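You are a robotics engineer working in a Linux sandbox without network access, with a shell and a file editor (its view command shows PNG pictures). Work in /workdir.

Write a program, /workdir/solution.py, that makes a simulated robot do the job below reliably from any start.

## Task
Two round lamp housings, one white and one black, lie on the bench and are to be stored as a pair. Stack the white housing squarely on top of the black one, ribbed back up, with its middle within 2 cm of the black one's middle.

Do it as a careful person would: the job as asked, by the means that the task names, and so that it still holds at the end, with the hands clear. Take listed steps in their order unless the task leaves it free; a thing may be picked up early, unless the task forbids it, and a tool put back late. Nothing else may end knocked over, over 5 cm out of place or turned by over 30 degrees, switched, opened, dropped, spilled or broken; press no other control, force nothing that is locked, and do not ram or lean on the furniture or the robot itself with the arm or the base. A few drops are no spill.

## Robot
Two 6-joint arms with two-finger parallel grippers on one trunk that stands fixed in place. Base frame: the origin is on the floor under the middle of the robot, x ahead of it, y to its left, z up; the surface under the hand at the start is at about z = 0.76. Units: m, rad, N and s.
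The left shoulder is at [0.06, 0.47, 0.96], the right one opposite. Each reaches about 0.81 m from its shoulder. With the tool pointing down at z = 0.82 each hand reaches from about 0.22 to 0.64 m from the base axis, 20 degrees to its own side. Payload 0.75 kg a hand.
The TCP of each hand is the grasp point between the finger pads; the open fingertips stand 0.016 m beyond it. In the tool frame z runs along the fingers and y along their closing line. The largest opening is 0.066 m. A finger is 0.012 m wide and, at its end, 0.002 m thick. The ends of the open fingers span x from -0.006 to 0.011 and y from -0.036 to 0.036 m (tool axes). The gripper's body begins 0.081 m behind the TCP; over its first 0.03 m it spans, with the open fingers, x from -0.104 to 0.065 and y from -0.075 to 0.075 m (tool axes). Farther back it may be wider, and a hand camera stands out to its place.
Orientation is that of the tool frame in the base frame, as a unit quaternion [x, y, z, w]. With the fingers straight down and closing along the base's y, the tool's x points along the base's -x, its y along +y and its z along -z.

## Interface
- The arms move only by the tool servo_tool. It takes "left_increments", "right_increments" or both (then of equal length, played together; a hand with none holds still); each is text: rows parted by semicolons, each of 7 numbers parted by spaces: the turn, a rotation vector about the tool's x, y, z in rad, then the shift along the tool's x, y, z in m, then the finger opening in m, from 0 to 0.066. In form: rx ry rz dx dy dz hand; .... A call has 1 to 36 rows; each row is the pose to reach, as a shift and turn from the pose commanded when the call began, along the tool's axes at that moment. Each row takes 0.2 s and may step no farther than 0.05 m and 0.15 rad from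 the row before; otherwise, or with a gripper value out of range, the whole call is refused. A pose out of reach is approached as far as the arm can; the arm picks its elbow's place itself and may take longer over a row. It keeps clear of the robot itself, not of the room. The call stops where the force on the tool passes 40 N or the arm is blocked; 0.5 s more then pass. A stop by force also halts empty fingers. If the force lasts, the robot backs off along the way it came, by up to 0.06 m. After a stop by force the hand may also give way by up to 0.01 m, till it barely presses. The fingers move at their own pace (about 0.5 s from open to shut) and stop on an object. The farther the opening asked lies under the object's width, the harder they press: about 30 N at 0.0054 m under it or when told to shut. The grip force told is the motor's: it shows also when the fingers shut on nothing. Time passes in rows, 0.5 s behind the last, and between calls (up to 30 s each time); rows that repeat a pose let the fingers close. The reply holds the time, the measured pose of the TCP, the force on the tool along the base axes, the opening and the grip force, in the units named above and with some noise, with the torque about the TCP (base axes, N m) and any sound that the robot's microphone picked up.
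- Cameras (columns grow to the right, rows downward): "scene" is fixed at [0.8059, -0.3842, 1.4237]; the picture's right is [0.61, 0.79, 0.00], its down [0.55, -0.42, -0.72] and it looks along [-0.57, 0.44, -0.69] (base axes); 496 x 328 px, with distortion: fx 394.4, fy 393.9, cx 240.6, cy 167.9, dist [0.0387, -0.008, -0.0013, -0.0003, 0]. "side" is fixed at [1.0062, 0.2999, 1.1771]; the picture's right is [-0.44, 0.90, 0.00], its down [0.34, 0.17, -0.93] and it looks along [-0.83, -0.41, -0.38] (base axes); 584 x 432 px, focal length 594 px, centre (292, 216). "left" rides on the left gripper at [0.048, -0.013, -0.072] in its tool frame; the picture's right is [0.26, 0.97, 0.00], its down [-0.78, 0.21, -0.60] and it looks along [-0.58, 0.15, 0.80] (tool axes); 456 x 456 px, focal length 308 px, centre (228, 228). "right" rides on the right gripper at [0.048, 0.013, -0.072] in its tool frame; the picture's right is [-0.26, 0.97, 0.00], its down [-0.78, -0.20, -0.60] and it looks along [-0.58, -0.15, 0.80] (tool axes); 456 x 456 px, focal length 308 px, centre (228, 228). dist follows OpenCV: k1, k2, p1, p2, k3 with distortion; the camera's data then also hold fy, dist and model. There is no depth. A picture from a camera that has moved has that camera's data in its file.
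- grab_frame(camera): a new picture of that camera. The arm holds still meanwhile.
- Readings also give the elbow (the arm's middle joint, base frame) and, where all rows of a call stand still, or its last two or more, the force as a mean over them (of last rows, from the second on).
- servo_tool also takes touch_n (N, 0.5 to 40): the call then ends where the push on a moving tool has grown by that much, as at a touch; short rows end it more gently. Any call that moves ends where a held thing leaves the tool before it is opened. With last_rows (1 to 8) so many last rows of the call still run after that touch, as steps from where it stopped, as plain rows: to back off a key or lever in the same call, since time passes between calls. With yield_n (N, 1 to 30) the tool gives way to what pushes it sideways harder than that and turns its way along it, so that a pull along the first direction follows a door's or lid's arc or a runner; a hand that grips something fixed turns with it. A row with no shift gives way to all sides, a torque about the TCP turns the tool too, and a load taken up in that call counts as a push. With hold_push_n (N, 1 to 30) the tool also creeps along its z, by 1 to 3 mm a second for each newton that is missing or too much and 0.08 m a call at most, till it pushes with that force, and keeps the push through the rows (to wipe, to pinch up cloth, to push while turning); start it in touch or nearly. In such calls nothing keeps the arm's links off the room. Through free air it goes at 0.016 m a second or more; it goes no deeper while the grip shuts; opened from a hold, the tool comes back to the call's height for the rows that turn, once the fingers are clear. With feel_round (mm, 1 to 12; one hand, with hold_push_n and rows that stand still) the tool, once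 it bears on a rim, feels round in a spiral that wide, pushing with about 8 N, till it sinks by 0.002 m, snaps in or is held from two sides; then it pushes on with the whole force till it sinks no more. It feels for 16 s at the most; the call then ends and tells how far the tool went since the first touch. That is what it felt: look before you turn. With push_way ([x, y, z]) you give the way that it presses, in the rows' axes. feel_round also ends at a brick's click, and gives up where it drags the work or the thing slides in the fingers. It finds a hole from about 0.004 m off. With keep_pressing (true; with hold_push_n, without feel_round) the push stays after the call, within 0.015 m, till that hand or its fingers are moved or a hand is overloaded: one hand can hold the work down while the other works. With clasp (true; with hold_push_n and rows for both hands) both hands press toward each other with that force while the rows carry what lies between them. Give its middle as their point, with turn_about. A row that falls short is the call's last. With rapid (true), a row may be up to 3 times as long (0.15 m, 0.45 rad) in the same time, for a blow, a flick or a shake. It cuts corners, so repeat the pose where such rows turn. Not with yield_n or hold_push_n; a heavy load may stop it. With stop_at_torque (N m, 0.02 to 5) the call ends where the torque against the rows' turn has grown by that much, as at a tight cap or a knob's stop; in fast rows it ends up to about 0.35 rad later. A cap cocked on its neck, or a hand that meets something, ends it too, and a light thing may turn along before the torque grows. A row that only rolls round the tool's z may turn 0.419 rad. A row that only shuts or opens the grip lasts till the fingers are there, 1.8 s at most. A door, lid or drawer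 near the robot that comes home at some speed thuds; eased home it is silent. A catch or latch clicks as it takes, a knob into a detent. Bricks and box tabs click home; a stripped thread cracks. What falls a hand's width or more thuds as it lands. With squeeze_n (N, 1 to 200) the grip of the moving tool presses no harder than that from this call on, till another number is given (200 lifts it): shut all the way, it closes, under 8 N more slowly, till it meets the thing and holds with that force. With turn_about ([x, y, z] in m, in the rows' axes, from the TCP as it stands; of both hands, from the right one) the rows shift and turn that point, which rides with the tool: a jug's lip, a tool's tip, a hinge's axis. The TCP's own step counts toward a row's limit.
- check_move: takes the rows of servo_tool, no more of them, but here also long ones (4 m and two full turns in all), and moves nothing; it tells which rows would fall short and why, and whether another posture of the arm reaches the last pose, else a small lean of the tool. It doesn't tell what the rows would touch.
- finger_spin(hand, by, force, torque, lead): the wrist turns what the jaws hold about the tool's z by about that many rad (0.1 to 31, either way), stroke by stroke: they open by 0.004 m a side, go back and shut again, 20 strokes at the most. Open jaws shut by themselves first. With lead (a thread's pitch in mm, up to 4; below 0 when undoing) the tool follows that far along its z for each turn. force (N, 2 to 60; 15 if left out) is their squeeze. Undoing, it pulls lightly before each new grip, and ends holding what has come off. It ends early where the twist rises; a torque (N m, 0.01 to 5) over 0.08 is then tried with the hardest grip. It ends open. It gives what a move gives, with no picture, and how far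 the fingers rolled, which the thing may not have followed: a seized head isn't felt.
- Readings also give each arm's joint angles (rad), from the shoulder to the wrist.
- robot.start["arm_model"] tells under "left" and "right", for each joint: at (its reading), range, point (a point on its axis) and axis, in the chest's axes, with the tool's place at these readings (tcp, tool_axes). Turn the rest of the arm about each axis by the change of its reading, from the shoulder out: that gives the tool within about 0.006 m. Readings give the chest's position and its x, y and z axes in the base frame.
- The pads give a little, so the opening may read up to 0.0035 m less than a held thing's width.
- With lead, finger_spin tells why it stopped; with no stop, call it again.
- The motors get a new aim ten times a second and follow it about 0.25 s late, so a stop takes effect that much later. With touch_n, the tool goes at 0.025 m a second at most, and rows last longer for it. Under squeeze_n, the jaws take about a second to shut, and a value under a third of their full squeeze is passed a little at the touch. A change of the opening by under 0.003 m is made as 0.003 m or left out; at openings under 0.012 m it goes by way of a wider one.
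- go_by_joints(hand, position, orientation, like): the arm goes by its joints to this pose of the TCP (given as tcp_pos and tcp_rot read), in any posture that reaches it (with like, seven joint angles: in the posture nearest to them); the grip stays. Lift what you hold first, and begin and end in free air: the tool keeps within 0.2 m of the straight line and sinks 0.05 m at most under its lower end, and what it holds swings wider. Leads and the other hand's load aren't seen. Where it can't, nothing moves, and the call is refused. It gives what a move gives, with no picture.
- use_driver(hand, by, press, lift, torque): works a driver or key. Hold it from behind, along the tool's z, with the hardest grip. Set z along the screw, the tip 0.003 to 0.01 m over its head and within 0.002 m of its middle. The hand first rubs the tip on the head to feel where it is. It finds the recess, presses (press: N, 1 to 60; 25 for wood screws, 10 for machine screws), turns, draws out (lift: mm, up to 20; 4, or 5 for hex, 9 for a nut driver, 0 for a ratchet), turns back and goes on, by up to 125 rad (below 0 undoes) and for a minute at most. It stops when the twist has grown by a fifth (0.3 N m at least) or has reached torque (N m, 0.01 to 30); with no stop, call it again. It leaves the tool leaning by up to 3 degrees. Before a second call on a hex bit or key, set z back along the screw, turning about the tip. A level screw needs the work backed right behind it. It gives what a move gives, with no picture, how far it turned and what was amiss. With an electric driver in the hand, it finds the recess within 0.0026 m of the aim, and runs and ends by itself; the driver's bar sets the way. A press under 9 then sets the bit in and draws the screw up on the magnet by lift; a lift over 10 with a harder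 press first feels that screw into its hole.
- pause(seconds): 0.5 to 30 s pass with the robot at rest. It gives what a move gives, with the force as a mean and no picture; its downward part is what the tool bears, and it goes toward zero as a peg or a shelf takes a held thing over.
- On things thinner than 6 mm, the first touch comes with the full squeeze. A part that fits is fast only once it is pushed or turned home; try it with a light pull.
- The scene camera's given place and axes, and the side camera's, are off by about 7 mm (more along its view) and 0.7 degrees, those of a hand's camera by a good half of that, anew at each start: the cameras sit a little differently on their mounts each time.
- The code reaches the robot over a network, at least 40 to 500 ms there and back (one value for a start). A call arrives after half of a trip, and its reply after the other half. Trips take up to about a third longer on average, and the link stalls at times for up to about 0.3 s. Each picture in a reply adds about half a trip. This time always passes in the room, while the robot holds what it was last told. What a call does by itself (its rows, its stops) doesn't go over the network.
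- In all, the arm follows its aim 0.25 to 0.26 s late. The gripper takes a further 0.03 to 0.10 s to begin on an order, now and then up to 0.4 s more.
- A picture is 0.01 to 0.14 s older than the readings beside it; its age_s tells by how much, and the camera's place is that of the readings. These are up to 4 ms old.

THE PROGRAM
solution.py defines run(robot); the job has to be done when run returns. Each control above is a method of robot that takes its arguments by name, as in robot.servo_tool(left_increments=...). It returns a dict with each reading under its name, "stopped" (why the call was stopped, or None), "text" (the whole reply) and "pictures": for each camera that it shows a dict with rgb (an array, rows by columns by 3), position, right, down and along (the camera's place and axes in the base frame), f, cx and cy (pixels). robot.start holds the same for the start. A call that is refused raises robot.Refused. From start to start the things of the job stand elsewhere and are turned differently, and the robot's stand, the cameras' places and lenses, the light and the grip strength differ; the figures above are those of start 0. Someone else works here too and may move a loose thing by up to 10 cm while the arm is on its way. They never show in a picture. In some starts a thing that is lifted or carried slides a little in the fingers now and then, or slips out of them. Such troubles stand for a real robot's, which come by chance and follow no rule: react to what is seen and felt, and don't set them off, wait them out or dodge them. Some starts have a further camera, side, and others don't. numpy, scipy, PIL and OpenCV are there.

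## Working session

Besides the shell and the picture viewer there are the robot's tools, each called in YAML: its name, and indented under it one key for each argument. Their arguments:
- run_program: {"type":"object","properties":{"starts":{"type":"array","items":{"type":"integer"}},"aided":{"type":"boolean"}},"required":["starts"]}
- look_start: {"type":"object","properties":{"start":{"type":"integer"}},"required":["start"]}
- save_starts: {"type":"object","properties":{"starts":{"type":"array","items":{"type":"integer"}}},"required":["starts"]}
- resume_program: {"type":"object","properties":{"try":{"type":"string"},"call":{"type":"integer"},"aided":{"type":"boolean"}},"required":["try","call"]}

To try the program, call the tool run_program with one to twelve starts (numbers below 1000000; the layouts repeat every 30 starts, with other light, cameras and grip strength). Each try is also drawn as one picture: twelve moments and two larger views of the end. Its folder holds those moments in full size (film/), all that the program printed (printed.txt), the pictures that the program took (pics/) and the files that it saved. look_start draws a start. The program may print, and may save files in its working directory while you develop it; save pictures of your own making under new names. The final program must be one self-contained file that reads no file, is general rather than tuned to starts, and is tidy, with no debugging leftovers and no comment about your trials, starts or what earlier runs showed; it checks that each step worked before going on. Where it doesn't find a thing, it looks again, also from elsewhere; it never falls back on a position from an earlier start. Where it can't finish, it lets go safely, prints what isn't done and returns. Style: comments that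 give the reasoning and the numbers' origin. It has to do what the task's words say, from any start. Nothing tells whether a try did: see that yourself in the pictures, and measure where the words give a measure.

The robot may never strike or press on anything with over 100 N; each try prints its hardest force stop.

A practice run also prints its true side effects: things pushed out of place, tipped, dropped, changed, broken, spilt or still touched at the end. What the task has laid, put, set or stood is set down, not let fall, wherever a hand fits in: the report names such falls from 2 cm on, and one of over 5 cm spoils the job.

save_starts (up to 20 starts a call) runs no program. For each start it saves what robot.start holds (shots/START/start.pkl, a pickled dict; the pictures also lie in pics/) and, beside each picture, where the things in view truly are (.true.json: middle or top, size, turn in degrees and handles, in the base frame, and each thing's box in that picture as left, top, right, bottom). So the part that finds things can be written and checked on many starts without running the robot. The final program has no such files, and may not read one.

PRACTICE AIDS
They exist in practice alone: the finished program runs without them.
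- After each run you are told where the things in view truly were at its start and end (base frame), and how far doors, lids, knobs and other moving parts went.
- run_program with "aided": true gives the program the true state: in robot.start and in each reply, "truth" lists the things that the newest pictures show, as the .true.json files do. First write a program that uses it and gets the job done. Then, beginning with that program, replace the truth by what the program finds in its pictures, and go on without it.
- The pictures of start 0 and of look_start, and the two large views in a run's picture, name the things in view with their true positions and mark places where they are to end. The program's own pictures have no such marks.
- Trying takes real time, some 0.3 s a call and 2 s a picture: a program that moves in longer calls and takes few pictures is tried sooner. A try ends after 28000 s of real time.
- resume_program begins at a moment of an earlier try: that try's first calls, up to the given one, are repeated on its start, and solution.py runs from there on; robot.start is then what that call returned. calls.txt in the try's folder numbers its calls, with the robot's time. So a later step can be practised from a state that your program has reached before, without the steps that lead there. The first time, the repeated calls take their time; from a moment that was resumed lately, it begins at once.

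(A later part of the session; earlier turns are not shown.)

```bash
cd /workdir; ls; ls runs | tail -20; wc -l src/*; cat src/a_head.py
```

```text
dev
pics
runs
shots
solution.py
src
src_v1
src_v2
start0
015_start1
015_start17
015_start28
017_start4
017_start6
018_start3
019_start10
019_start11
019_start13
019_start14
019_start15
019_start16
019_start18
019_start19
019_start5
019_start7
019_start8
019_start9
020_start14
020_start8
  139 src/a_head.py
  321 src/b_vision.py
  182 src/c_robot.py
  437 src/d_job.py
 1079 total
"""Stack the white lamp housing squarely on the black one, ribbed back up.

A housing is 172 mm across and the jaws open to 66 mm, so the only holds that it offers are its
two spring clips, which stand opposite each other. One pinched clip is enough to bring it, low over
the bench, to where both arms reach it. For the lift onto the black one each hand pinches a clip,
so that it cannot swing.

The arms' readings are off by millimetres and degrees, so each hand is steered by its own camera,
which shares those errors; the fixed cameras only tell where to begin. Whatever goes amiss, the
answer is the same: set the housing down, let go, look afresh and plan from what is seen.

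Poses are 4 x 4 frames in the base frame. A housing's frame has its origin in the middle of its
foot, z through its ribbed back and x toward a clip. Units: m, rad.
"""
from contextlib import suppress

import cv2
import numpy as np
from scipy.optimize import least_squares
from scipy.spatial.transform import Rotation

HANDS = ("left", "right")
UP = np.array([0.0, 0.0, 1.0])
BENCH_Z = 0.76  # given; heights that matter are taken from where the housing lay

# The housing's shape as circles (radius, height), measured in close pictures of it.
FLANGE_LOW, FLANGE_TOP = (0.086, 0.002), (0.086, 0.0027)
STEP = (0.073, 0.012)
DRUM_TOP = (0.067, 0.035)
BACK_Z = 0.037  # the ribbed back with its middle hole
STACK_Z = 0.0403  # the foot of one housing that stands on another's hinges

# The outline of a finger as its hand's camera sees it (tool frame, y outward from the pad),
# measured in the pictures: the near edge up to the tip, across the tip, back along the far edge.
FINGER = np.array([[0.0169, 0.0205, -0.025], [0.0087, 0.0022, 0.016], [0.0087, -0.0002, 0.016],
                   [-0.001, -0.0002, 0.016], [-0.0208, 0.0052, -0.04]])
KNUCKLE = np.array([[x, y, z] for x, z in ((0.019, -0.03), (-0.03, -0.07)) for y in (0.007, 0.1)])
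FINGERTIP = np.array([0.004, 0.0, 0.016])  # the middle of that tip
OPEN, SHUT = 0.066, 0.0


class Trouble(Exception):
    """A step did not work out, or the bench is not as it was when the step was planned."""


# ---------------------------------------------------------------------------------- geometry

def frame(origin=(0, 0, 0), turn=(0, 0, 0)):
    """The frame, or array of frames, at these origins, turned by these rotation vectors."""
    origin, turn = np.broadcast_arrays(np.array(origin, float), np.array(turn, float))
    pose = np.zeros(origin.shape[:-1] + (4, 4))
    axes = Rotation.from_rotvec(turn.reshape(-1, 3).copy()).as_matrix()
    pose[..., :3, :3] = axes.reshape(origin.shape + (3,))
    pose[..., :3, 3] = origin
    pose[..., 3, 3] = 1
    return pose


def spin(angle):
    return frame(turn=np.multiply.outer(angle, UP))


def level(xy, height=0.0, yaw=0.0):
    """The frame of a housing held level, with its foot so high over the bench."""
    xy = np.asarray(xy, float)
    z = np.full(xy.shape[:-1] + (1,), BENCH_Z + height)
    return frame(np.concatenate([xy, z], -1)) @ spin(yaw)


def placed(pose, points):
    return np.asarray(points) @ np.swapaxes(pose[..., :3, :3], -1, -2) + pose[..., None, :3, 3]


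def xy_of(pose):
    return pose[..., :2, 3]


def yaw_of(pose):
    return np.arctan2(pose[..., 1, 0], pose[..., 0, 0])


def unturned(pose):
    return pose @ spin(-yaw_of(pose))


def lean_of(pose):
    return np.arccos(min(pose[2, 2], 1))


def length(vectors):
    return np.linalg.norm(vectors, axis=-1)


def wrap(angle, period=2 * np.pi):
    return (angle + period / 2) % period - period / 2


def increment(start, end):
    """The turn and the shift from one frame to another, along the first one's axes."""
    change = np.linalg.inv(start) @ end
    return np.r_[Rotation.from_matrix(change[:3, :3]).as_rotvec(), change[:3, 3]]


def between(start, end, share):
    turn, shift = np.split(share * increment(start, end), 2)
    return start @ frame(shift, turn)


def circle(radius, height, count):
    angles = np.arange(count) * 2 * np.pi / count
    return np.c_[radius * np.cos(angles), radius * np.sin(angles), np.full(count, height)]


def grid(middle, reach, pitch):
    """Points in the plane, up to `reach` (one number, or one for x and y each) from the middle."""
    xs, ys = (np.arange(-r, r + pitch / 2, pitch) for r in np.broadcast_to(reach, 2))
    return np.stack(np.meshgrid(xs, ys), -1).reshape(-1, 2) + middle


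def rim_apart(pose, other):
    """How far the rim of a housing at one pose is from the rim of one at the other, at the most."""
    return length(placed(pose - other, circle(*FLANGE_LOW, 8))).max(-1)


def resting(xy, black_xy, yaw=0.0):
    """How the white housing lies when let go at xy: on the black one, aslant on it, or beside."""
    away = np.asarray(xy) - black_xy
    apart = np.maximum(length(away), 1e-6)
    on_top = apart < DRUM_TOP[0]
    # Aslant, its outer rim is on the bench and its underside on the edge of the black one's back.
    overlap = FLANGE_TOP[0] - DRUM_TOP[0]
    aslant = ~on_top & (apart < FLANGE_TOP[0] + DRUM_TOP[0])
    slope = np.where(aslant, np.arctan2(STACK_Z, apart + overlap), 0.0)
    height = np.where(on_top, STACK_Z, FLANGE_TOP[0] * np.sin(slope))
    hinge = np.stack([-away[..., 1], away[..., 0], 0 * apart], -1) / apart[..., None]
    origin = np.concatenate([xy, BENCH_Z + height[..., None]], -1)
    return frame(origin, hinge * slope[..., None]) @ spin(yaw)
```

```bash
cd /workdir; cat src/b_vision.py
```

```text
# ------------------------------------------------------------------------------------ vision
# Both housings are colourless, the bench and the card on it are brown. So things are told apart by
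# their tint, log(red / blue), which no lamp's brightness changes: within 0.1 of zero on a housing,
# 0.28 and more on the bench. The white one is 1.4 times as bright as the bench and more, the black
# one at most about as bright.

# A fitted height or lean may stray this far from its guess at the price of one pixel's misfit.
SLACK = np.array([0.03, 0.1, 0.1])


def ramp(values, low, high):
    return np.clip((values - low) / (high - low), 0, 1)


def sample(image, pixels):
    """The image between its pixels; 0 outside of it."""
    if pixels.size == 0:
        return np.zeros(pixels.shape[:-1])
    table = np.asarray(pixels, np.float32).reshape(-1, pixels.shape[-2], 2)
    return cv2.remap(image, table, None, cv2.INTER_LINEAR).reshape(pixels.shape[:-1])


class View:
    """A picture with its camera, and a mask of the pixels that nothing known stands in front of."""

    def __init__(self, picture):
        self.origin = np.array(picture["position"], float)
        axes = np.array([picture[name] for name in ("right", "down", "along")], float)
        self.axes = Rotation.from_matrix(axes).as_matrix()
        self.focal = np.array([picture["f"], picture.get("fy") or picture["f"]], float)
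        self.centre = np.array([picture["cx"], picture["cy"]], float) - 0.5
        self.distortion = np.zeros(5) if picture.get("dist") is None else picture["dist"]
        # The blur takes the grain out; the 4 keeps the tint of nearly black pixels steady.
        rgb = cv2.GaussianBlur(picture["rgb"].astype(np.float32), (0, 0), 0.7) + 4
        self.red, self.green, self.blue = cv2.split(rgb)
        red, self.light, blue = cv2.split(cv2.GaussianBlur(rgb, (0, 0), 1.0))
        self.tint = np.log(red / blue)
        brown = self.light[self.tint > 0.28]
        self.bench_light = np.median(brown) if brown.size else np.median(self.light)
        self.clear = np.ones(self.light.shape, np.float32)

    def frame(self):
        return frame(self.origin, Rotation.from_matrix(self.axes.T).as_rotvec())

    def project(self, points):
        local = (np.asarray(points) - self.origin) @ self.axes.T
        x, y = (np.clip(local[..., i] / np.maximum(local[..., 2], 1e-3), -9, 9) for i in (0, 1))
        k1, k2, p1, p2, k3 = self.distortion
        r2 = np.minimum(x * x + y * y, 1.5)  # far outside the picture the polynomial folds back
        radial = 1 + r2 * (k1 + r2 * (k2 + r2 * k3))
        bent = [x * radial + 2 * p1 * x * y + p2 * (r2 + 2 * x * x),
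                y * radial + p1 * (r2 + 2 * y * y) + 2 * p2 * x * y]
        return np.stack(bent, -1) * self.focal + self.centre

    def scale(self, pose):
        """Pixels to the metre at that pose."""
        return self.focal[0] / length(pose[:3, 3] - self.origin)

    def shows(self, pixels):
        return sample(self.clear, pixels) > 0.99

    def hide(self, pixels, margin=4):
        """Mask the convex patch that these pixels span."""
        hull = cv2.convexHull(np.round(pixels).astype(np.int32))
        cv2.fillConvexPoly(self.clear, hull, 0)
        cv2.polylines(self.clear, [hull], True, 0, 2 * margin)

    def hide_housing(self, pose):
        body = np.vstack([circle(*FLANGE_LOW, 48), circle(DRUM_TOP[0], STACK_Z, 48)])
        self.hide(self.project(placed(pose, body)), max(2, round(0.002 * self.scale(pose))))

    def hide_ball(self, middle, radius):
        if (middle - self.origin) @ self.axes[2] > radius:
            self.hide(self.project(middle + circle(radius, 0, 12) @ self.axes))

    def hide_arm(self, tool, elbow):
        """Mask a dark arm, lest it pass for the black housing: fingers, body, then the links."""
        fingers, body, wrist = placed(tool, [[0, 0, -0.03], [-0.02, 0, -0.11], [0, 0, -0.2]])
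        self.hide_ball(fingers, 0.045)
        self.hide_ball(body, 0.08)
        for middle in np.vstack([np.linspace(body, wrist, 4), np.linspace(wrist, elbow, 9)]):
            self.hide_ball(middle, 0.045)

    def hide_own_fingers(self, tool, opening):
        for finger in finger_outlines(opening):
            pixels = self.project(placed(tool, finger))
            # Both edges run on straight to the picture's border.
            pixels[[0, 4]] += 4 * (pixels[[0, 4]] - pixels[[1, 3]])
            self.hide(pixels)
        if opening < 0.05:
            # Closing jaws bring their knuckles into view, which leave only a wedge between them.
            for side in (-1, 1):
                self.hide(self.project(placed(tool, (KNUCKLE + [0, opening / 2, 0]) * [1, side, 1])))


def finger_outlines(opening):
    return [(FINGER + [0, opening / 2, 0]) * [1, side, 1] for side in (-1, 1)]


def mount_error(view, tool, opening):
    """Where a hand's camera truly sits, from where its own open fingers appear.

    Gives the shift from its stated place (tool axes) and the share of the outline that agrees.
    """
    points, outward = [], []
    for side, finger in zip((1, -1), finger_outlines(opening)):
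        for corner, count in ((0, 14), (2, 5), (3, 20)):
            edge = placed(tool, np.linspace(finger[corner], finger[corner + 1], count + 2)[1:-1])
            du, dv = np.diff(view.project(edge[[0, -1]]), axis=0)[0]
            points.append(edge)
            outward.append(np.tile(side * np.array([dv, -du]) / np.hypot(du, dv), (count, 1)))
    points, outward = np.vstack(points), np.vstack(outward)

    # First try all shifts up to four times the stated error: dark finger inside, brighter outside.
    shifts = np.vstack([np.c_[across, np.full(len(across), depth)]
                        for across in [grid(0, 0.013, 0.001)]
                        for depth in np.linspace(-0.015, 0.015, 11)]) @ view.axes
    pixels = view.project(points - shifts[:, None])
    inside, outside = (sample(view.red, pixels + step * outward) for step in (-4, 4))
    agreement = ramp(outside - inside, 15, 45) * (inside > 0) * (inside < 85)
    shift = shifts[np.argmax(agreement.mean(1))]

    for reach in (8, 4):
        steps = np.arange(-reach - 1, reach + 1.1, 0.5)
        pixels = view.project(points - shift)
        profile = sample(view.red, pixels[:, None] + steps[:, None] * outward[:, None])
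        rise = profile[:, 4:] - profile[:, :-4]
        found = pixels + steps[2:-2][rise.argmax(1)][:, None] * outward
        sharp = (rise.max(1) > 15) & (profile.min(1) > 0)
        if sharp.sum() < 20:
            return np.zeros(3), 0.0
        result = least_squares(
            lambda trial: np.sum((view.project(points - trial) - found) * outward, 1)[sharp],
            shift, loss="cauchy", x_scale=1e-3)
        shift = result.x
    return tool[:3, :3].T @ shift, np.sum(np.abs(result.fun) < 1.5) / len(points)


def likeness(view, colour, poses):
    """For each pose, from 0 to 1: how far the housing's colour lies inside it, and none all round."""
    inner = view.project(placed(poses, np.vstack(
        [circle(0.03, BACK_Z, 8), circle(0.058, BACK_Z, 16), circle(0.078, FLANGE_TOP[1], 24)])))
    # All round means 14 mm beyond the flange, or beyond the drum where that hides the flange.
    middle = view.project(placed(poses, [[0, 0, 0.015]]))
    low, high = (view.project(placed(poses, circle(*ring, 24))) for ring in ((0.1, 0), (0.08, BACK_Z)))
    outer = np.where((length(high - middle) > length(low - middle))[..., None], high, low)

    grey = ramp(view.tint, 0.24, 0.14)
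    bright = ramp(view.light / view.bench_light, 1.15, 1.4).astype(np.float32)
    own = grey * (bright if colour == "white" else 1 - bright)
    around = 1 - grey
    if colour == "white":
        around = np.maximum(around, 0.7 * (1 - bright))  # it may lie on the black one
    score = 1.0
    for image, pixels in ((own, inner), (around, outer)):
        shown = view.shows(pixels)
        score *= (sample(image, pixels) * shown).sum(1) / (shown.sum(1) + 4)  # few points, low score
    return score


def outline(view, pose):
    """Points of the housing that lie on its outline in the picture, their normals and weights."""
    rings = [circle(*ring, 90) for ring in (FLANGE_LOW, FLANGE_TOP, DRUM_TOP, STEP)]
    pixels = [view.project(placed(pose, ring)) for ring in rings]
    hulls = [cv2.convexHull(np.vstack(part).astype(np.float32)) for part in (pixels[:2], pixels[2:])]
    rows = []
    # The drum's top is a row of fins: a ragged edge, which counts for less.
    for ring, curve, weight in zip(rings, pixels, (1.0, 1.0, 0.4)):
        du, dv = (np.roll(curve, -1, 0) - np.roll(curve, 1, 0)).T
        normals = np.c_[dv, -du] / (np.hypot(du, dv)[:, None] + 1e-9)
        normals *= np.sign(np.sum(normals * (curve - curve.mean(0))))
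        for point, normal, beyond in zip(ring, normals, (curve + 0.2 * normals).tolist()):
            if all(cv2.pointPolygonTest(hull, tuple(beyond), False) < 0 for hull in hulls):
                rows.append([*point, *normal, weight])
    rows = np.reshape(rows, (-1, 6))
    return rows[:, :3], rows[:, 3:5], rows[:, 5]


def edges(view, colour, pixels, normals, reach):
    """Along each normal, the step from housing to background: its pixel, and whether there is one."""
    steps = np.arange(-reach - 3, reach + 3.1, 0.5)
    lines = pixels[:, None] + steps[:, None] * normals[:, None]
    tint, light, shown = sample(view.tint, lines), sample(view.light, lines), view.shows(lines)
    inside, outside = np.s_[:, :-12], np.s_[:, 12:]  # 3 pixels to either side of each step
    border = (tint[outside] > np.maximum(tint[inside] + 0.1, 0.17))
    if colour == "white":
        profile = -sample(view.blue, lines)
        border |= light[outside] < np.minimum(0.55 * light[inside], view.bench_light)
        border &= light[inside] > 0.8 * view.bench_light
    else:
        profile = sample(view.red - view.blue, lines)
    border &= (tint[inside] < 0.2) & shown[inside] & shown[outside]
    steps = steps[6:-6]
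    rise = np.where(border, profile[:, 8:-4] - profile[:, 4:-8], 0) * (1 - 0.3 * (steps / reach) ** 2)
    best = rise.argmax(1)
    found = (rise.max(1) > 4) & (np.abs(steps[best]) < reach)
    return pixels + steps[best][:, None] * normals, found


def middle_hole(view, pose):
    """The pixel of the dark hole in the middle of the back, or None if that isn't plain to see."""
    scale = view.scale(pose)
    reach = max(3, int(0.012 * scale))
    patch = np.round(view.project(placed(pose, [[0, 0, BACK_Z]]))) + grid(0, reach, 1)
    shown = view.shows(patch)
    if shown.mean() < 0.9:
        return None
    # Blurred to the hole's size, so that the thin shadows between the ribs fade.
    light = sample(cv2.GaussianBlur(view.green, (0, 0), max(0.7, 0.0022 * scale)), patch)
    patch, light = patch[shown], light[shown]
    darkest, usual = light.argmin(), np.median(light)
    if light[darkest] > 0.72 * usual or np.abs(patch[darkest] - patch.mean(0)).max() > reach - 1:
        return None
    weights = np.maximum((usual + light[darkest]) / 2 - light, 0)
    weights *= length(patch - patch[darkest]) <= 0.006 * scale + 1
    return weights @ patch / weights.sum()


class Match:
    """What a picture shows within `reach` of the outline of a housing that lies about at `pose`."""

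    def __init__(self, view, colour, pose, reach):
        self.view, self.pose = view, pose
        points, normals, weights = outline(view, pose)
        pixels = view.project(placed(pose, points))
        targets, found = edges(view, colour, pixels, normals, max(3, round(reach * view.scale(pose))))
        self.points, self.targets = points[found], targets[found]
        self.normals = normals[found] * weights[found, None]
        self.shown = view.shows(pixels).sum()
        self.hole = middle_hole(view, pose) if reach < 0.01 else None

    def misfit(self, pose):
        """By how many pixels a housing at that pose misses each edge point, and the hole."""
        parts = [np.sum((self.view.project(placed(pose, self.points)) - self.targets) * self.normals, 1)]
        if self.hole is not None:
            # The hole tells height from distance, so it counts as much as six edge points.
            parts += 6 * [self.view.project(placed(pose, [[0, 0, BACK_Z]]))[0] - self.hole]
        return np.concatenate(parts)

    def confirmed(self):
        """The number of edge points within a pixel, or 0.6 mm, of the outline."""
        near = max(1, 0.0006 * self.view.scale(self.pose))
        return np.sum(np.abs(self.misfit(self.pose)[:len(self.points)]) < near)


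def nudged(pose, change):
    """The pose shifted by change[:3] and leant about the base's x and y by change[3:]."""
    return frame(pose[:3, 3] + change[:3], [*change[3:], 0]) @ frame(-pose[:3, 3]) @ pose


def best_changes(residuals, start, outlier):
    """Changes for `nudged` that make the residuals least; those over `outlier` count for little."""
    scale = np.resize([0.01, 0.01, 0.01, 0.1, 0.1], len(start))
    return least_squares(residuals, start, loss="cauchy", f_scale=outlier, x_scale=scale).x


def fit(view, colour, guess, reaches=(0.02, 0.012, 0.006, 0.004, 0.003)):
    """Shift and lean the guess till its outline lies on the picture's edges: a Match, or None."""
    change = np.zeros(5)
    for reach in reaches:  # from a rough guess to the nearest edges
        match = Match(view, colour, nudged(guess, change), reach)
        if len(match.points) < 12:
            return None
        change = best_changes(lambda trial: np.r_[match.misfit(nudged(guess, trial)), trial[2:] / SLACK],
                              change, max(0.6, reach * view.scale(guess) / 8))
    match.pose = nudged(guess, change)
    return match if match.confirmed() >= max(16, 0.5 * match.shown) else None


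def find(view, colour, poses):
    """Look for a housing at all these poses, and fit the three likeliest: the best Match, or None."""
    scores, matches = likeness(view, colour, poses), []
    while len(matches) < 3 and scores.max() > 0.2:
        pose = poses[scores.argmax()]
        matches.append(fit(view, colour, pose))
        scores[rim_apart(poses, pose) < 0.015] = 0  # so near, the fit would end in the same place
    return max(filter(None, matches), key=Match.confirmed, default=None)


def white_from_black(pairs):
    """The white housing's frame in the black one's, from (white, black) Matches of some pictures.

    The black one lies flat, so it tells each camera's true place and lean, whatever the readings
    say. Two hands' cameras that face each other give this frame to 0.5 mm and 0.7 degrees.
    """
    white, black = pairs[0]
    guess = np.linalg.inv(unturned(black.pose)) @ unturned(white.pose)

    def residuals(changes):
        shared, *own = changes.reshape(-1, 5)
        parts = []
        for (white, black), change in zip(pairs, own):
            below = nudged(black.pose, change)
            above = unturned(below) @ nudged(guess, shared) @ spin(yaw_of(white.pose))
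            parts += [black.misfit(below), white.misfit(above), change[2:] / SLACK]
        return np.concatenate(parts)

    changes = np.zeros(5 + 5 * len(pairs))
    for outlier in (4, 0.6):
        changes = best_changes(residuals, changes, outlier)
    return nudged(guess, changes[:5])


def toward_clip(view, pose):
    """The white housing's pose, turned by the least that points its x at a clip; or None."""
    # The dark parts: the hinge on the back's edge, and the blade sloping down to the flange.
    hinge = [(0.067, across, 0.036) for across in (-0.014, -0.008, 0.008, 0.014)]
    blade = [(radius, across, height) for across in (-0.005, 0, 0.005)
             for radius, height in ((0.072, 0.032), (0.077, 0.0255), (0.082, 0.019))]
    clips = np.vstack([hinge + blade, np.multiply(hinge + blade, [-1, -1, 1])])
    turned = pose @ spin(np.radians(np.arange(-90, 90)))
    pixels = view.project(placed(turned, clips))
    back = view.project(placed(pose, circle(0.04, BACK_Z, 24)))
    if not view.shows(back).any():
        return None
    white = np.median(sample(view.light, back)[view.shows(back)])
    dark = (ramp(sample(view.light, pixels) / white, 0.45, 0.25) * view.shows(pixels)).mean(1)
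    dark = np.mean([np.roll(dark, degrees) for degrees in range(-3, 4)], 0)
    return turned[dark.argmax()] if dark.max() > 0.12 else None
```

```bash
cd /workdir; cat src/c_robot.py
```

```text
# --------------------------------------------------------------------------------- the robot

BAND = 0.06  # the most that friction in a shoulder makes up; beyond it the hand is held back


class Arm:
    """One arm: its reach, and the friction in its shoulder."""

    def __init__(self, start, hand):
        model = start["arm_model"][hand]
        joints = np.array([model["point"][i] for i in (1, 3, 5)] + [model["tcp"]])
        self.shoulder = joints[0] + start["chest position"]
        self.upper, self.fore, self.to_tcp = length(np.diff(joints, axis=0))
        self.jaws = OPEN
        # The shoulder sticks till its aim leads it by an angle: this one down, that one up. The
        # two lie 0.03 to 0.05 rad apart, which is 2 to 3 cm at the hand. They are learnt in moving.
        self.leads = np.zeros(2)
        self.aim = None  # the shoulder's, where known

    def wrist(self, tools):
        """From the shoulder to the wrist, for these tool frames."""
        return tools[..., :3, 3] - self.to_tcp * tools[..., :3, 2] - self.shoulder

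    def slope(self, tools, link, other):
        """The slope of the line to the wrist, and a link's angle to it by the law of cosines."""
        wrist = self.wrist(tools)
        stretch = length(wrist)
        cosine = (stretch ** 2 + link ** 2 - other ** 2) / (2 * stretch * link)
        return np.arcsin(wrist[..., 2] / stretch), np.arccos(np.clip(cosine, -1, 1))

    def ease(self, tools):
        """1 where the arm reaches a tool frame freely, falling to 0 where it just stalls."""
        wrist = self.wrist(tools)
        forearm = np.subtract(*self.slope(tools, self.fore, self.upper))
        along = np.sum(wrist[..., :2] * tools[..., :2, 2], -1) / length(wrist[..., :2])
        bend = np.arccos(np.clip(np.cos(forearm) * along + np.sin(forearm) * tools[..., 2, 2], -1, 1))
        # An arm stalls within 6 mm of its full stretch and within 10 degrees of a straight wrist,
        # and the wrist's range ends at 1.83 rad.
        spare = self.upper + self.fore - 0.006 - length(wrist)
        return np.minimum(np.min([spare / 0.04, (bend - 0.175) / 0.25, (1.8 - bend) / 0.2], axis=0), 1)

    def shoulder_angle(self, tool):
        return np.add(*self.slope(tool, self.upper, self.fore))

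    def raised(self, tool, angle):
        """That tool frame with the shoulder alone turned up by the angle."""
        axis = np.cross(self.wrist(tool), UP)
        return frame(self.shoulder, axis / length(axis) * angle) @ frame(-self.shoulder) @ tool

    def lead(self, start, end):
        """The lead for a move; one of under 0.001 rad gets only a share of it."""
        way = self.shoulder_angle(end) - self.shoulder_angle(start)
        return np.interp(way, [-0.001, 0.001], self.leads)

    def aims(self, path):
        """The frames to ask for so that the hand follows a path that begins where it is."""
        rest = self.leads.mean()
        now = rest if self.aim is None else self.aim - self.shoulder_angle(path[0])
        now = np.clip(now, rest - BAND / 2, rest + BAND / 2)
        lead = self.lead(path[0], path[-1])
        # At the end the lead is taken back, or the shoulder would creep on by 0.6 mm a second.
        return [self.raised(tool, lead - now) for tool in path] + [self.raised(path[-1], rest - now)]

    def learn(self, start, end, reached):
        """What the shoulder has fallen short by in a move is added to its lead that way."""
        start, end, reached = map(self.shoulder_angle, (start, end, reached))
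        self.aim = end + self.leads.mean()
        if abs(end - start) > 0.001:
            up = int(end > start)
            self.leads[up] += end - reached
            band = np.clip(self.leads[1] - self.leads[0], 0, BAND)
            self.leads[up] = self.leads[1 - up] + (band if up else -band)


class Arms(dict):
    """Both arms by name. Moves the hands to frames in the base frame."""

    def __init__(self, robot):
        super().__init__({hand: Arm(robot.start, hand) for hand in HANDS})
        self.robot = robot
        self.state = robot.start

    def tool(self, hand):
        turn = Rotation.from_quat(self.state[f"{hand}_tcp_rot"]).as_rotvec()
        return frame(self.state[f"{hand}_tcp_pos"], turn)

    def opening(self, hand):
        return self.state[f"{hand}_width"]

    def miss(self, hand, goal):
        """How far the hand is from that frame; a turn counts as at 10 cm from its axis."""
        turn, shift = np.split(increment(self.tool(hand), goal), 2)
        return max(length(shift), 0.1 * length(turn))

    def move(self, goals, step):
        """Move these hands together in straight lines toward their goals, by at most `step` a row.

        The rows are reckoned from where a hand is, not from where it was told to be, so what held
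        it back in the last move is made up for in this one. Only half of the last 3 mm is asked
        for: else the sticking joints hunt round the goal by a millimetre or two.
        """
        changes = np.array([increment(self.tool(hand), goal) for hand, goal in goals.items()])
        turn = min(4 * step, 0.12)  # turns slow down along with the shifts
        count = max(length(changes[:, :3]).max() / turn, length(changes[:, 3:]).max() / step)
        count = int(np.clip(np.ceil(count), 1, 32))
        # The first row takes up the friction, and the last ones wait for the arm to come to rest.
        shares = np.minimum(np.arange(count + 3) / count, 1)
        paths = {}
        for hand, goal in goals.items():
            asked = max(0.5, 1 - 0.0015 / max(self.miss(hand, goal), 1e-6))
            paths[hand] = [between(self.tool(hand), goal, asked * share) for share in shares]
        self.play({hand: [increment(path[0], aim) for aim in self[hand].aims(path)]
                   for hand, path in paths.items()})
        for hand, (start, *_, end) in paths.items():
            arm = self[hand]
            if "out of reach" in self.state["text"]:  # the call has ended early, with the lead still on
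                arm.aim = arm.shoulder_angle(self.tool(hand)) + arm.lead(start, end)
            else:
                arm.learn(start, end, self.tool(hand))

    def settle(self, goals, step, within, tries):
        """Move till every hand is that near its goal; gives the largest miss."""
        for _ in range(tries):
            self.move(goals, step)
            miss = max(self.miss(hand, goal) for hand, goal in goals.items())
            if miss < within:
                break
        return miss

    def set_jaws(self, hand, opening):
        self[hand].jaws = opening
        # Four rows at rest cover the gripper's delay of up to 0.5 s and its stroke of 0.5 s.
        self.play({hand: np.zeros((4, 6))})

    def pause(self, seconds):
        self.state = {**self.state, **self.robot.pause(seconds=seconds)}

    def play(self, rows):
        increments = {
            f"{hand}_increments": "; ".join(
                " ".join(f"{value:.5f}" for value in [*row, self[hand].jaws]) for row in rows[hand])
            for hand in rows}
        try:
            self.state = self.robot.servo_tool(**increments)
            amiss = self.state["stopped"]
        except self.robot.Refused as refusal:
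            amiss = refusal
        if amiss:
            for hand in rows:
                self[hand].aim = None
            raise Trouble(f"a move did not run to its end: {amiss}")


class Eyes:
    """Takes pictures and makes Views of them, with the robot's own parts masked."""

    def __init__(self, robot, arms):
        self.robot, self.arms = robot, arms
        pictures = robot.start["pictures"]
        self.fixed = [camera for camera in pictures if camera not in HANDS]
        self.tool_from_camera = {
            hand: np.linalg.inv(View(pictures[hand]).frame()) @ arms.tool(hand) for hand in HANDS}
        self.mounts = dict.fromkeys(HANDS, (np.zeros(3), 0.0))

    def view(self, camera):
        reply = self.robot.grab_frame(camera=camera)
        self.arms.state = {**self.arms.state, **reply}  # the joints creep while they stand
        view = View(reply["pictures"][camera])
        if camera in HANDS:
            tool, opening = view.frame() @ self.tool_from_camera[camera], self.arms.opening(camera)
            # The dark fingers don't show against every background: go on till they did.
            if self.mounts[camera][1] < 0.8 and opening > 0.06:
                found = mount_error(view, tool, opening)
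                self.mounts[camera] = max(self.mounts[camera], found, key=lambda mount: mount[1])
            view.origin += tool[:3, :3] @ self.mounts[camera][0]
            view.hide_own_fingers(tool, opening)
        for hand in HANDS:
            if hand != camera:
                view.hide_arm(self.arms.tool(hand), self.arms.state[f"{hand}_elbow"])
        return view
```

```bash
cd /workdir; cat src/d_job.py
```

```text
# ----------------------------------------------------------------------------------- the job

# Where the fingertips go, as (radius, height) in the housing's frame. From HOVER and NEAR the hand's
# camera has the whole housing between the open fingers. At GRIP the tips lie on the lower half of
# the clip's blade, 11 mm over the flange and right against the two bosses of its hinge. 5 mm farther
# out the hold is too weak, and farther in the jaws would shut on the bosses. So they half close
# at BESIDE and go in from there, which at worst pushes the housing a few millimetres.
HOVER, NEAR, BESIDE, GRIP = (0.10, 0.10), (0.088, 0.055), (0.084, 0.015), (0.078, 0.014)
CLIP_WIDTH = (0.009, 0.017)  # 14 mm, less up to 3.5 mm that the pads give
HALF_SHUT = 0.022  # between the clip's width and the 32 mm across the bosses
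# The fingers lean outward from the housing. Under 15 degrees their broad roots touch its back;
# past 45 the camera nears the bench.
TILTS = np.radians([15, 20, 25, 30, 35, 40, 45])

CARRY_Z = STACK_Z + 0.011  # clears the black one though the housing sags and the arm is some mm low
CLEAR_Z = 0.13  # empty fingertips this high pass 5 cm over the finished stack
MEETING_DISTANCE = 0.225  # leaves 53 mm between the flanges for the fingers
ALLOWED = 0.02  # the offset between the middles that the task gives
# The white housing is hollow, and its rim (radius 70 mm) just spans the black one's back (67 mm).
# It bears on the two hinges alone, and slides off one of them if it comes down 1 mm aside or is
# pressed on aslant. So it is centred and levelled in the air, and let go from a gap of 2 mm.
GAP = 0.002
CENTRED, LEVEL = 0.0005, np.radians(0.7)  # what the two hands' cameras can tell
FLAT = np.radians(2.5)  # three times that; off a hinge it leans by 4 degrees or more
ROUNDS = 12

HEADINGS = np.radians(np.arange(0, 360, 10))
BENCH = grid((0.5, 0.0), (0.32, 0.65), 0.01)  # all that lies within the arms' reach
# The white housing on top of the black one but off its hinges, in the black one's frame.
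ASKEW = np.vstack([frame(np.insert(grid(0, 0.032, 0.008), 2, STACK_Z - 0.004, axis=1), lean)
                   for angle in (0.17, 0.35) for lean in circle(angle, 0, 8)])
# How it can slide in the fingers, in its own frame: down from them, and swinging about the clip.
SLIDES = np.array([frame((GRIP[0] - inward, 0, 0.022 - down), (0, -swing, 0)) @ frame((-GRIP[0], 0, -0.022))
                   for inward in (-0.008, 0, 0.008) for down in np.arange(0, 0.025, 0.005)
                   for swing in np.arange(-0.1, 0.45, 0.05)])
# (x, y, heading) for the left hand to look from, 27 cm up; the right hand's are their mirror image.
# The first two also take the arms out of the fixed cameras' view.
LOOKOUTS = [(0.30, 0.42, -0.7), (0.30, 0.42, 0.1), (0.34, 0.15, 0.0), (0.45, 0.20, -0.5)]


def other_than(hand):
    return HANDS[1 - HANDS.index(hand)]


def hand_at(station, tilt):
    """The tool's frame in the housing's: fingers astride the clip, pointing down and inward."""
    radius, height = station
    return frame((radius, 0, height), (0, tilt, 0)) @ frame(turn=(np.pi, 0, 0)) @ frame(-FINGERTIP)


# Where the empty hand may watch the black housing from, clear of the white one. Near it, straight
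# across from the other hand and at about 30 degrees is best; the rest is for a shorter reach.
WATCH_COSTS, WATCH_FRAMES = map(np.array, zip(*[
    (cost + 0.3 * abs(turn) + 0.5 * abs(tilt - 0.5), spin(turn) @ hand_at(station, tilt))
    for cost, station in ((0, (0.13, 0.10)), (0.3, (0.20, 0.12)), (0.6, (0.28, 0.15)))
    for turn in (-0.5, 0, 0.5) for tilt in TILTS[1::2]]))


def around(poses, reach):
    """That pose, or these, shifted in their own plane by up to `reach` each way."""
    shifts = frame(np.insert(grid(0, reach, 0.008), 2, 0, axis=1))
    return (poses[..., None, :, :] @ shifts).reshape(-1, 4, 4)


def misread(pose):
    """Where a hand's camera may see a housing at that pose: it is 6 degrees off, 25 mm at 25 cm."""
    leans = [(0, 0), *circle(0.1, 0, 4)[:, :2]]
    return around(np.array([nudged(pose, [0, 0, height, *lean])
                            for height in np.linspace(-0.024, 0.024, 5) for lean in leans]), 0.048)


class Hold:
    """The white housing in one hand."""

    def __init__(self, arms, hand, pose, seen):
        self.arms, self.hand = arms, hand
        self.seen = self.in_tool(seen)  # as the hand's own camera has it, with that camera's errors
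        self.grip = self.in_tool(pose)  # as it is best known
        self.first_grip = self.grip

    def in_tool(self, pose):
        return np.linalg.inv(self.arms.tool(self.hand)) @ pose

    def pose(self):
        return self.arms.tool(self.hand) @ self.grip

    def holding(self):
        return self.arms.opening(self.hand) > CLIP_WIDTH[0]

    def look(self, view):
        """The housing in the hand's own picture: a Match."""
        expected = self.arms.tool(self.hand) @ self.seen
        stayed = fit(view, "white", expected, reaches=(0.004, 0.003))
        slid = find(view, "white", expected @ SLIDES)
        if stayed is None and slid is None:
            raise Trouble("the white housing is not to be seen in the hand")
        # The fingers hide most of its outline, so a slide has to fit clearly better than none.
        if stayed is None or (slid is not None and slid.confirmed() > 1.2 * stayed.confirmed()):
            return slid
        return stayed

    def follow(self, view):
        """Make up for what the housing has sagged or slid since the last picture; gives the Match."""
        match = self.look(view)
        seen = self.in_tool(match.pose)
        self.seen, self.grip = seen, seen @ np.linalg.inv(self.seen) @ self.grip
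        return match

    def check(self):
        """A hold that has given way by more than the wrist can well make up for is to be renewed."""
        if length(increment(self.first_grip, self.grip)[:2]) > np.radians(15):
            raise Trouble("the white housing has swung down in the fingers")

    def unswing(self):
        """Reckon with the grip that is left once the bench has swung the housing back level."""
        tip = placed(np.linalg.inv(self.grip), [FINGERTIP])
        self.grip = frame(FINGERTIP - placed(self.first_grip, tip)[0]) @ self.first_grip

    def toward(self, goal, step=0.008):
        """One move toward the goal; gives by how much the housing's rim then misses it."""
        self.arms.move({self.hand: goal @ np.linalg.inv(self.grip)}, step)
        if not self.holding():
            raise Trouble("the clip has slipped out of the fingers")
        return rim_apart(goal, self.pose())

    def reach(self, goal, within, tries=5):
        return any(self.toward(goal) < within for _ in range(tries))


class Job:
    def __init__(self, robot):
        self.arms = Arms(robot)
        self.eyes = Eyes(robot, self.arms)
        self.white = None  # its frame
        self.black = None  # its xy

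    def result(self):
        """As last seen: the offset between the middles (infinite unless stacked), and the lean."""
        stacked = abs(self.white[2, 3] - BENCH_Z - STACK_Z) < 0.012
        offset = length(xy_of(self.white) - self.black) if stacked else np.inf
        return offset, lean_of(self.white)

    # ---- looking

    def survey(self):
        """Find both housings afresh, if need be from other places."""
        for lookout in [None, *LOOKOUTS]:
            if lookout:
                x, y, heading = lookout
                self.arms.move({hand: level((x, side * y), 0.27, np.pi + side * heading)
                                @ hand_at((0, 0), 0) for hand, side in zip(HANDS, (1, -1))}, 0.03)
            if self.look_round():
                return
        raise Trouble("the two housings are not both to be seen")

    def look_round(self):
        """Take each housing from the camera that tells it best; False if one is in no picture."""
        white_poses = level(BENCH)
        if self.black is not None:
            white_poses = np.vstack([white_poses, resting(grid(self.black, 0.15, 0.008), self.black),
                                     level(self.black) @ ASKEW])
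        whites, blacks, pairs = [], [], []
        for camera in [*HANDS, *self.eyes.fixed]:
            view = self.eyes.view(camera)

            def doubt(match):
                # A hand's camera is turned by some degrees; a fixed one is off by 1 to 2 cm.
                error = 0.06 * length(match.pose[:3, 3] - view.origin) if camera in HANDS else 0.018
                return error * (match.shown / match.confirmed()) ** 2

            white = find(view, "white", white_poses)
            if white is not None:
                turned = toward_clip(view, white.pose)
                if turned is not None:
                    whites.append((doubt(white), turned))
                view.hide_housing(white.pose)
            black = find(view, "black", level(BENCH))
            if black is not None:
                blacks.append((doubt(black), xy_of(black.pose)))
                if white is not None:
                    pairs.append((white, black))
        if blacks:
            self.black = min(blacks, key=lambda entry: entry[0])[1]
        if not (whites and blacks):
            return False
        white = min(whites, key=lambda entry: entry[0])[1]
        if length(xy_of(white) - self.black) > 2 * FLANGE_TOP[0]:
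            self.white = level(xy_of(white), 0, yaw_of(white))
        elif pairs:
            self.white = level(self.black) @ white_from_black(pairs) @ spin(yaw_of(white))
        else:
            return False
        return True

    def see_white(self, hand, expected, within):
        """The white housing as this hand's camera has it, x toward the clip that it is to take."""
        view = self.eyes.view(hand)
        match = find(view, "white", misread(expected))
        pose = None if match is None else toward_clip(view, match.pose)
        if (pose is None or length(xy_of(pose) - xy_of(expected)) > within
                or abs(wrap(yaw_of(pose) - yaw_of(expected))) > 0.3):
            raise Trouble("the white housing is not where it was")
        return pose

    def sight(self, hold):
        """Find the black housing from the held one; True if two pictures show them both."""
        for cameras in (HANDS, self.eyes.fixed):
            views = {camera: self.eyes.view(camera) for camera in cameras}
            pairs = []
            for camera, view in views.items():
                white = (hold.follow(view) if camera == hold.hand
                         else find(view, "white", misread(hold.pose())))
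                if white is not None:
                    view.hide_housing(white.pose)
                    # This camera errs about the black one as it does about the white one.
                    expected = white.pose @ np.linalg.inv(hold.pose()) @ level(self.black)
                    black = find(view, "black", around(expected, 0.136))  # moved by up to 10 cm
                    if black is not None:
                        pairs.append((white, black))
            if pairs:
                relative, held = white_from_black(pairs), hold.pose()
                self.black = xy_of(held) - xy_of(relative)
                if len(pairs) > 1:  # one picture alone tells height and lean worse than the readings
                    hold.grip = hold.in_tool(level(self.black) @ relative @ spin(yaw_of(held)))
                return len(pairs) > 1
        raise Trouble("the black housing is not to be seen from the held one")

    # ---- planning

    def watch(self, hand, white):
        """The ease and the frame for the empty hand to watch from, facing the one that holds `white`."""
        outward = -white[:2, 0]
        # If the white one comes from the watcher's side, it keeps behind it.
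        middle = self.black + outward * max((xy_of(white) - self.black) @ outward, 0)
        tools = level(middle, 0, yaw_of(white) + np.pi) @ WATCH_FRAMES
        eases = self.arms[hand].ease(tools) - WATCH_COSTS
        return eases.max(), tools[eases.argmax()]

    def ways(self, hand, starts, ends):
        """For each start (rows) and end (columns): the ease of carrying with that hand, and its tilt."""
        starts, shares = starts[:, None, None], np.linspace(0, 1, 6)
        turns = wrap(yaw_of(ends[:, None]) - yaw_of(starts))
        xy = xy_of(starts) + shares[:, None] * (xy_of(ends[:, None]) - xy_of(starts))
        paths = level(xy, CARRY_Z, yaw_of(starts) + shares * turns)
        paths[:, :, :1], paths[:, :, -1] = starts, ends
        eases = []
        for tilt in TILTS:
            tools = paths @ hand_at(GRIP, tilt)
            camera = placed(tools, [[0.048, 0, -0.072]])[..., 0, :]  # the gripper's lowest part
            lowest = np.where(length(camera[..., :2] - self.black) < 0.13, 0.065, 0.04)
            ease = np.where(camera[..., 2] < BENCH_Z + lowest, -9, self.arms[hand].ease(tools)).min(-1)
            # A clip holds best at 25 to 30 degrees, and a short turn is better than a long one.
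            eases.append(ease - 0.5 * abs(tilt - 0.45) - 0.1 * abs(turns[..., 0]))
        return np.max(eases, axis=0), TILTS[np.argmax(eases, axis=0)]

    def meeting_places(self):
        """Poses on the bench beside the black housing, where one hand leaves the white one to the other."""
        spots = self.black + circle(MEETING_DISTANCE, 0, 24)[:, :2]
        # There is bench as near to the robot as a housing lies; nearer may be its edge.
        inland = spots[:, 0] >= min(self.white[0, 3], self.black[0])
        return level(spots[inland, None], 0, HEADINGS).reshape(-1, 4, 4)

    def plan(self):
        """The easiest next carry: the hand, its tilt, and the white housing's frame before and after."""
        starts = np.array([self.white, self.white @ spin(np.pi)])
        stacks, meetings = level(self.black, CARRY_Z, HEADINGS), self.meeting_places()
        # How well the other hand can watch, for each hand and heading over the black one.
        watching = {hand: 0.3 + np.array([self.watch(other_than(hand), end)[0] for end in stacks])
                    for hand in HANDS}
        options = []
        for hand in HANDS:
            other = other_than(hand)
            onward = np.minimum(self.ways(other, meetings @ spin(np.pi), stacks)[0], watching[other]).max(1)
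            # Handing over takes a second pinch, so it has to be much easier than going straight.
            for ends, after, cost in ((stacks, watching[hand], 0), (meetings, onward, 0.35)):
                eases, tilts = self.ways(hand, starts, ends)
                eases = np.minimum(eases, after) + 0.1 * eases - cost
                row, column = np.unravel_index(eases.argmax(), eases.shape)
                options.append((eases[row, column], hand, tilts[row, column], starts[row], ends[column]))
        return max(options, key=lambda option: option[0])[1:]

    # ---- acting

    def advance(self):
        """Carry the white housing onto the black one, or to where the other hand can."""
        hand, tilt, start, end = self.plan()
        stacking = end[2, 3] > BENCH_Z + STACK_Z
        print(f"The {hand} hand carries the white housing {'onto' if stacking else 'beside'} the black one.")
        watcher = other_than(hand)
        hold = self.pinch(hand, tilt, start, self.watch(watcher, level(xy_of(start), 0, yaw_of(end)))[1])
        try:
            self.lift(hold)
            if stacking:
                self.bring_over(hold, yaw_of(end))
                self.seat(hold, yaw_of(end))
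                return
            self.carry(hold, xy_of(end), yaw_of(end))
        except Trouble as trouble:
            if not hold.holding():
                raise
            print(f"Setting it down, as {trouble}.")
        self.set_down(hold)

    def pinch(self, hand, tilt, start, aside):
        """Close in on the clip by the hand's own camera and shut the jaws; the other hand goes `aside`."""
        seen = start
        for station, within in ((HOVER, 0.04), (NEAR, 0.012)):
            goals = {hand: seen @ hand_at(station, tilt)}
            if station == HOVER:
                goals[other_than(hand)] = aside
            if self.arms.settle(goals, 0.03, within=0.008, tries=3) > 0.02:
                raise Trouble("an arm does not reach the white housing")
            seen = self.see_white(hand, seen, within)
        for station, opening in ((BESIDE, HALF_SHUT), (GRIP, SHUT)):
            if self.arms.settle({hand: seen @ hand_at(station, tilt)}, 0.01, 0.0015, tries=6) > 0.005:
                raise Trouble("the fingers do not get beside the clip")
            self.arms.set_jaws(hand, opening)
        if not CLIP_WIDTH[0] < self.arms.opening(hand) < CLIP_WIDTH[1]:
            raise Trouble("the fingers have missed the clip")
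        # The survey tells height and lean better than this one camera.
        pose = frame((*xy_of(seen) - xy_of(start), 0)) @ start @ spin(wrap(yaw_of(seen) - yaw_of(start)))
        hold = Hold(self.arms, hand, pose, seen)
        hold.seen = hold.in_tool(hold.look(self.eyes.view(hand)).pose)  # slides count from here
        return hold

    def lift(self, hold):
        """Straight up at first, so that its rim does not catch on a hinge, and only then level."""
        start = hold.pose()
        hold.reach(frame((0, 0, 0.012)) @ start, within=0.005)
        if not hold.reach(level(xy_of(start), CARRY_Z, yaw_of(start)), within=0.004):
            raise Trouble("the arm does not lift the white housing")

    def carry(self, hold, xy, yaw, careful=True):
        """In short legs, with a look before each whether the housing has slid in the fingers."""
        start, end = level(xy_of(hold.pose()), CARRY_Z, yaw_of(hold.pose())), level(xy, CARRY_Z, yaw)
        legs = int(np.ceil(rim_apart(start, end) / 0.04))
        for leg in range(legs):
            hold.follow(self.eyes.view(hold.hand))
            if careful:
                hold.check()
            here = between(start, end, leg / legs)
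            if rim_apart(hold.pose(), here) > 0.005:
                hold.reach(here, within=0.004)
            if not hold.reach(between(start, end, (leg + 1) / legs), within=0.005) and careful:
                raise Trouble("the arm does not follow")

    def set_down(self, hold):
        """Lower the housing onto the black one if it is over its middle, else onto the bench beside it."""
        with suppress(Trouble):
            self.sight(hold)
        away = xy_of(hold.pose()) - self.black
        if ALLOWED < length(away) < MEETING_DISTANCE - 0.02:
            with suppress(Trouble):
                spot = self.black + MEETING_DISTANCE * away / length(away)
                self.carry(hold, spot, yaw_of(hold.pose()), careful=False)
        hold.unswing()
        rest = resting(xy_of(hold.pose()), self.black, yaw_of(hold.pose()))
        for height, within in ((0.008, 0.005), (0, 0.002)):
            with suppress(Trouble):
                if hold.holding():
                    hold.reach(frame((0, 0, height)) @ rest, within)

    def bring_over(self, hold, yaw):
        """Carry it over the black one. The other hand makes way for it, then closes in to watch."""
        def post_watcher():
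            watcher = other_than(hold.hand)
            post = self.watch(watcher, level(xy_of(hold.pose()), 0, yaw))[1]
            if self.arms.miss(watcher, post) > 0.02:
                self.arms.settle({watcher: post}, 0.03, within=0.01, tries=2)

        post_watcher()
        self.carry(hold, self.black, yaw)
        post_watcher()

    def seat(self, hold, yaw):
        """Look and correct by turns till it hovers just over the black one's middle, and let go."""
        # The joints move by jerks of about a millimetre, so it takes some tries to hit the middle.
        # With each look the limits widen a little, lest an arm that sticks badly try for ever.
        for leeway in np.linspace(1, 3, 16):
            seen_twice = self.sight(hold)
            hold.check()
            self.arms.pause(0.5)  # for new readings, as the joints have crept meanwhile
            pose = hold.pose()
            aside, above = length(xy_of(pose) - self.black), pose[2, 3] - BENCH_Z - STACK_Z - GAP
            if (max(aside / CENTRED, abs(above) / 0.0012, lean_of(pose) / LEVEL) < leeway
                    and (seen_twice or leeway > 2)):
                self.arms.set_jaws(hold.hand, OPEN)
                return
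            if aside > 0.004:
                self.bring_over(hold, yaw)
            # From afar it stops 4 mm short, as the move itself changes the readings' errors.
            short = 0.004 if aside > 0.004 or above > 0.006 else 0
            goal = level(self.black, STACK_Z + GAP + short, yaw)
            for _ in range(3 if short else 12):
                miss = hold.toward(goal)
                if miss < 0.0015 * leeway and length(xy_of(hold.pose() - goal)) < CENTRED * leeway:
                    break
            if miss > 0.01:
                break
        raise Trouble("the white housing does not come to rest over the black one's middle")

    def withdraw(self, height=CLEAR_Z):
        """Open the jaws and draw the hands back along their fingers, up to that height."""
        for hand in HANDS:
            for _ in range(3):
                try:
                    if self.arms.opening(hand) < 0.06:
                        self.arms.set_jaws(hand, OPEN)
                    tool = self.arms.tool(hand)
                    rise = BENCH_Z + height - placed(tool, [FINGERTIP])[0, 2]
                    if rise > 0.035:
                        back = tool @ frame((0, 0, rise / min(tool[2, 2], -0.5)))
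                        self.arms.settle({hand: back}, 0.015, within=0.02, tries=2)
                    break
                except Trouble as trouble:
                    print(f"While letting go, {trouble}.")


def run(robot):
    job = Job(robot)
    for remaining in range(ROUNDS, -1, -1):
        offset = lean = np.inf
        try:
            job.survey()
            offset, lean = job.result()
            if (offset < ALLOWED / 2 and lean < FLAT) or remaining == 0:
                break
            job.advance()
        except Trouble as trouble:
            print(f"Looking again, as {trouble}.")
        job.withdraw()
    job.withdraw(CLEAR_Z + 0.06)
    if offset < ALLOWED:
        print(f"{'Done' if lean < FLAT else 'Not square'}: the white housing lies on the black one, "
              f"{offset * 1000:.0f} mm off its middle and {np.degrees(lean):.0f} degrees off level.")
    else:
        print("Not done: the white housing is not seen to lie on the black one within 2 cm of its middle.")
```

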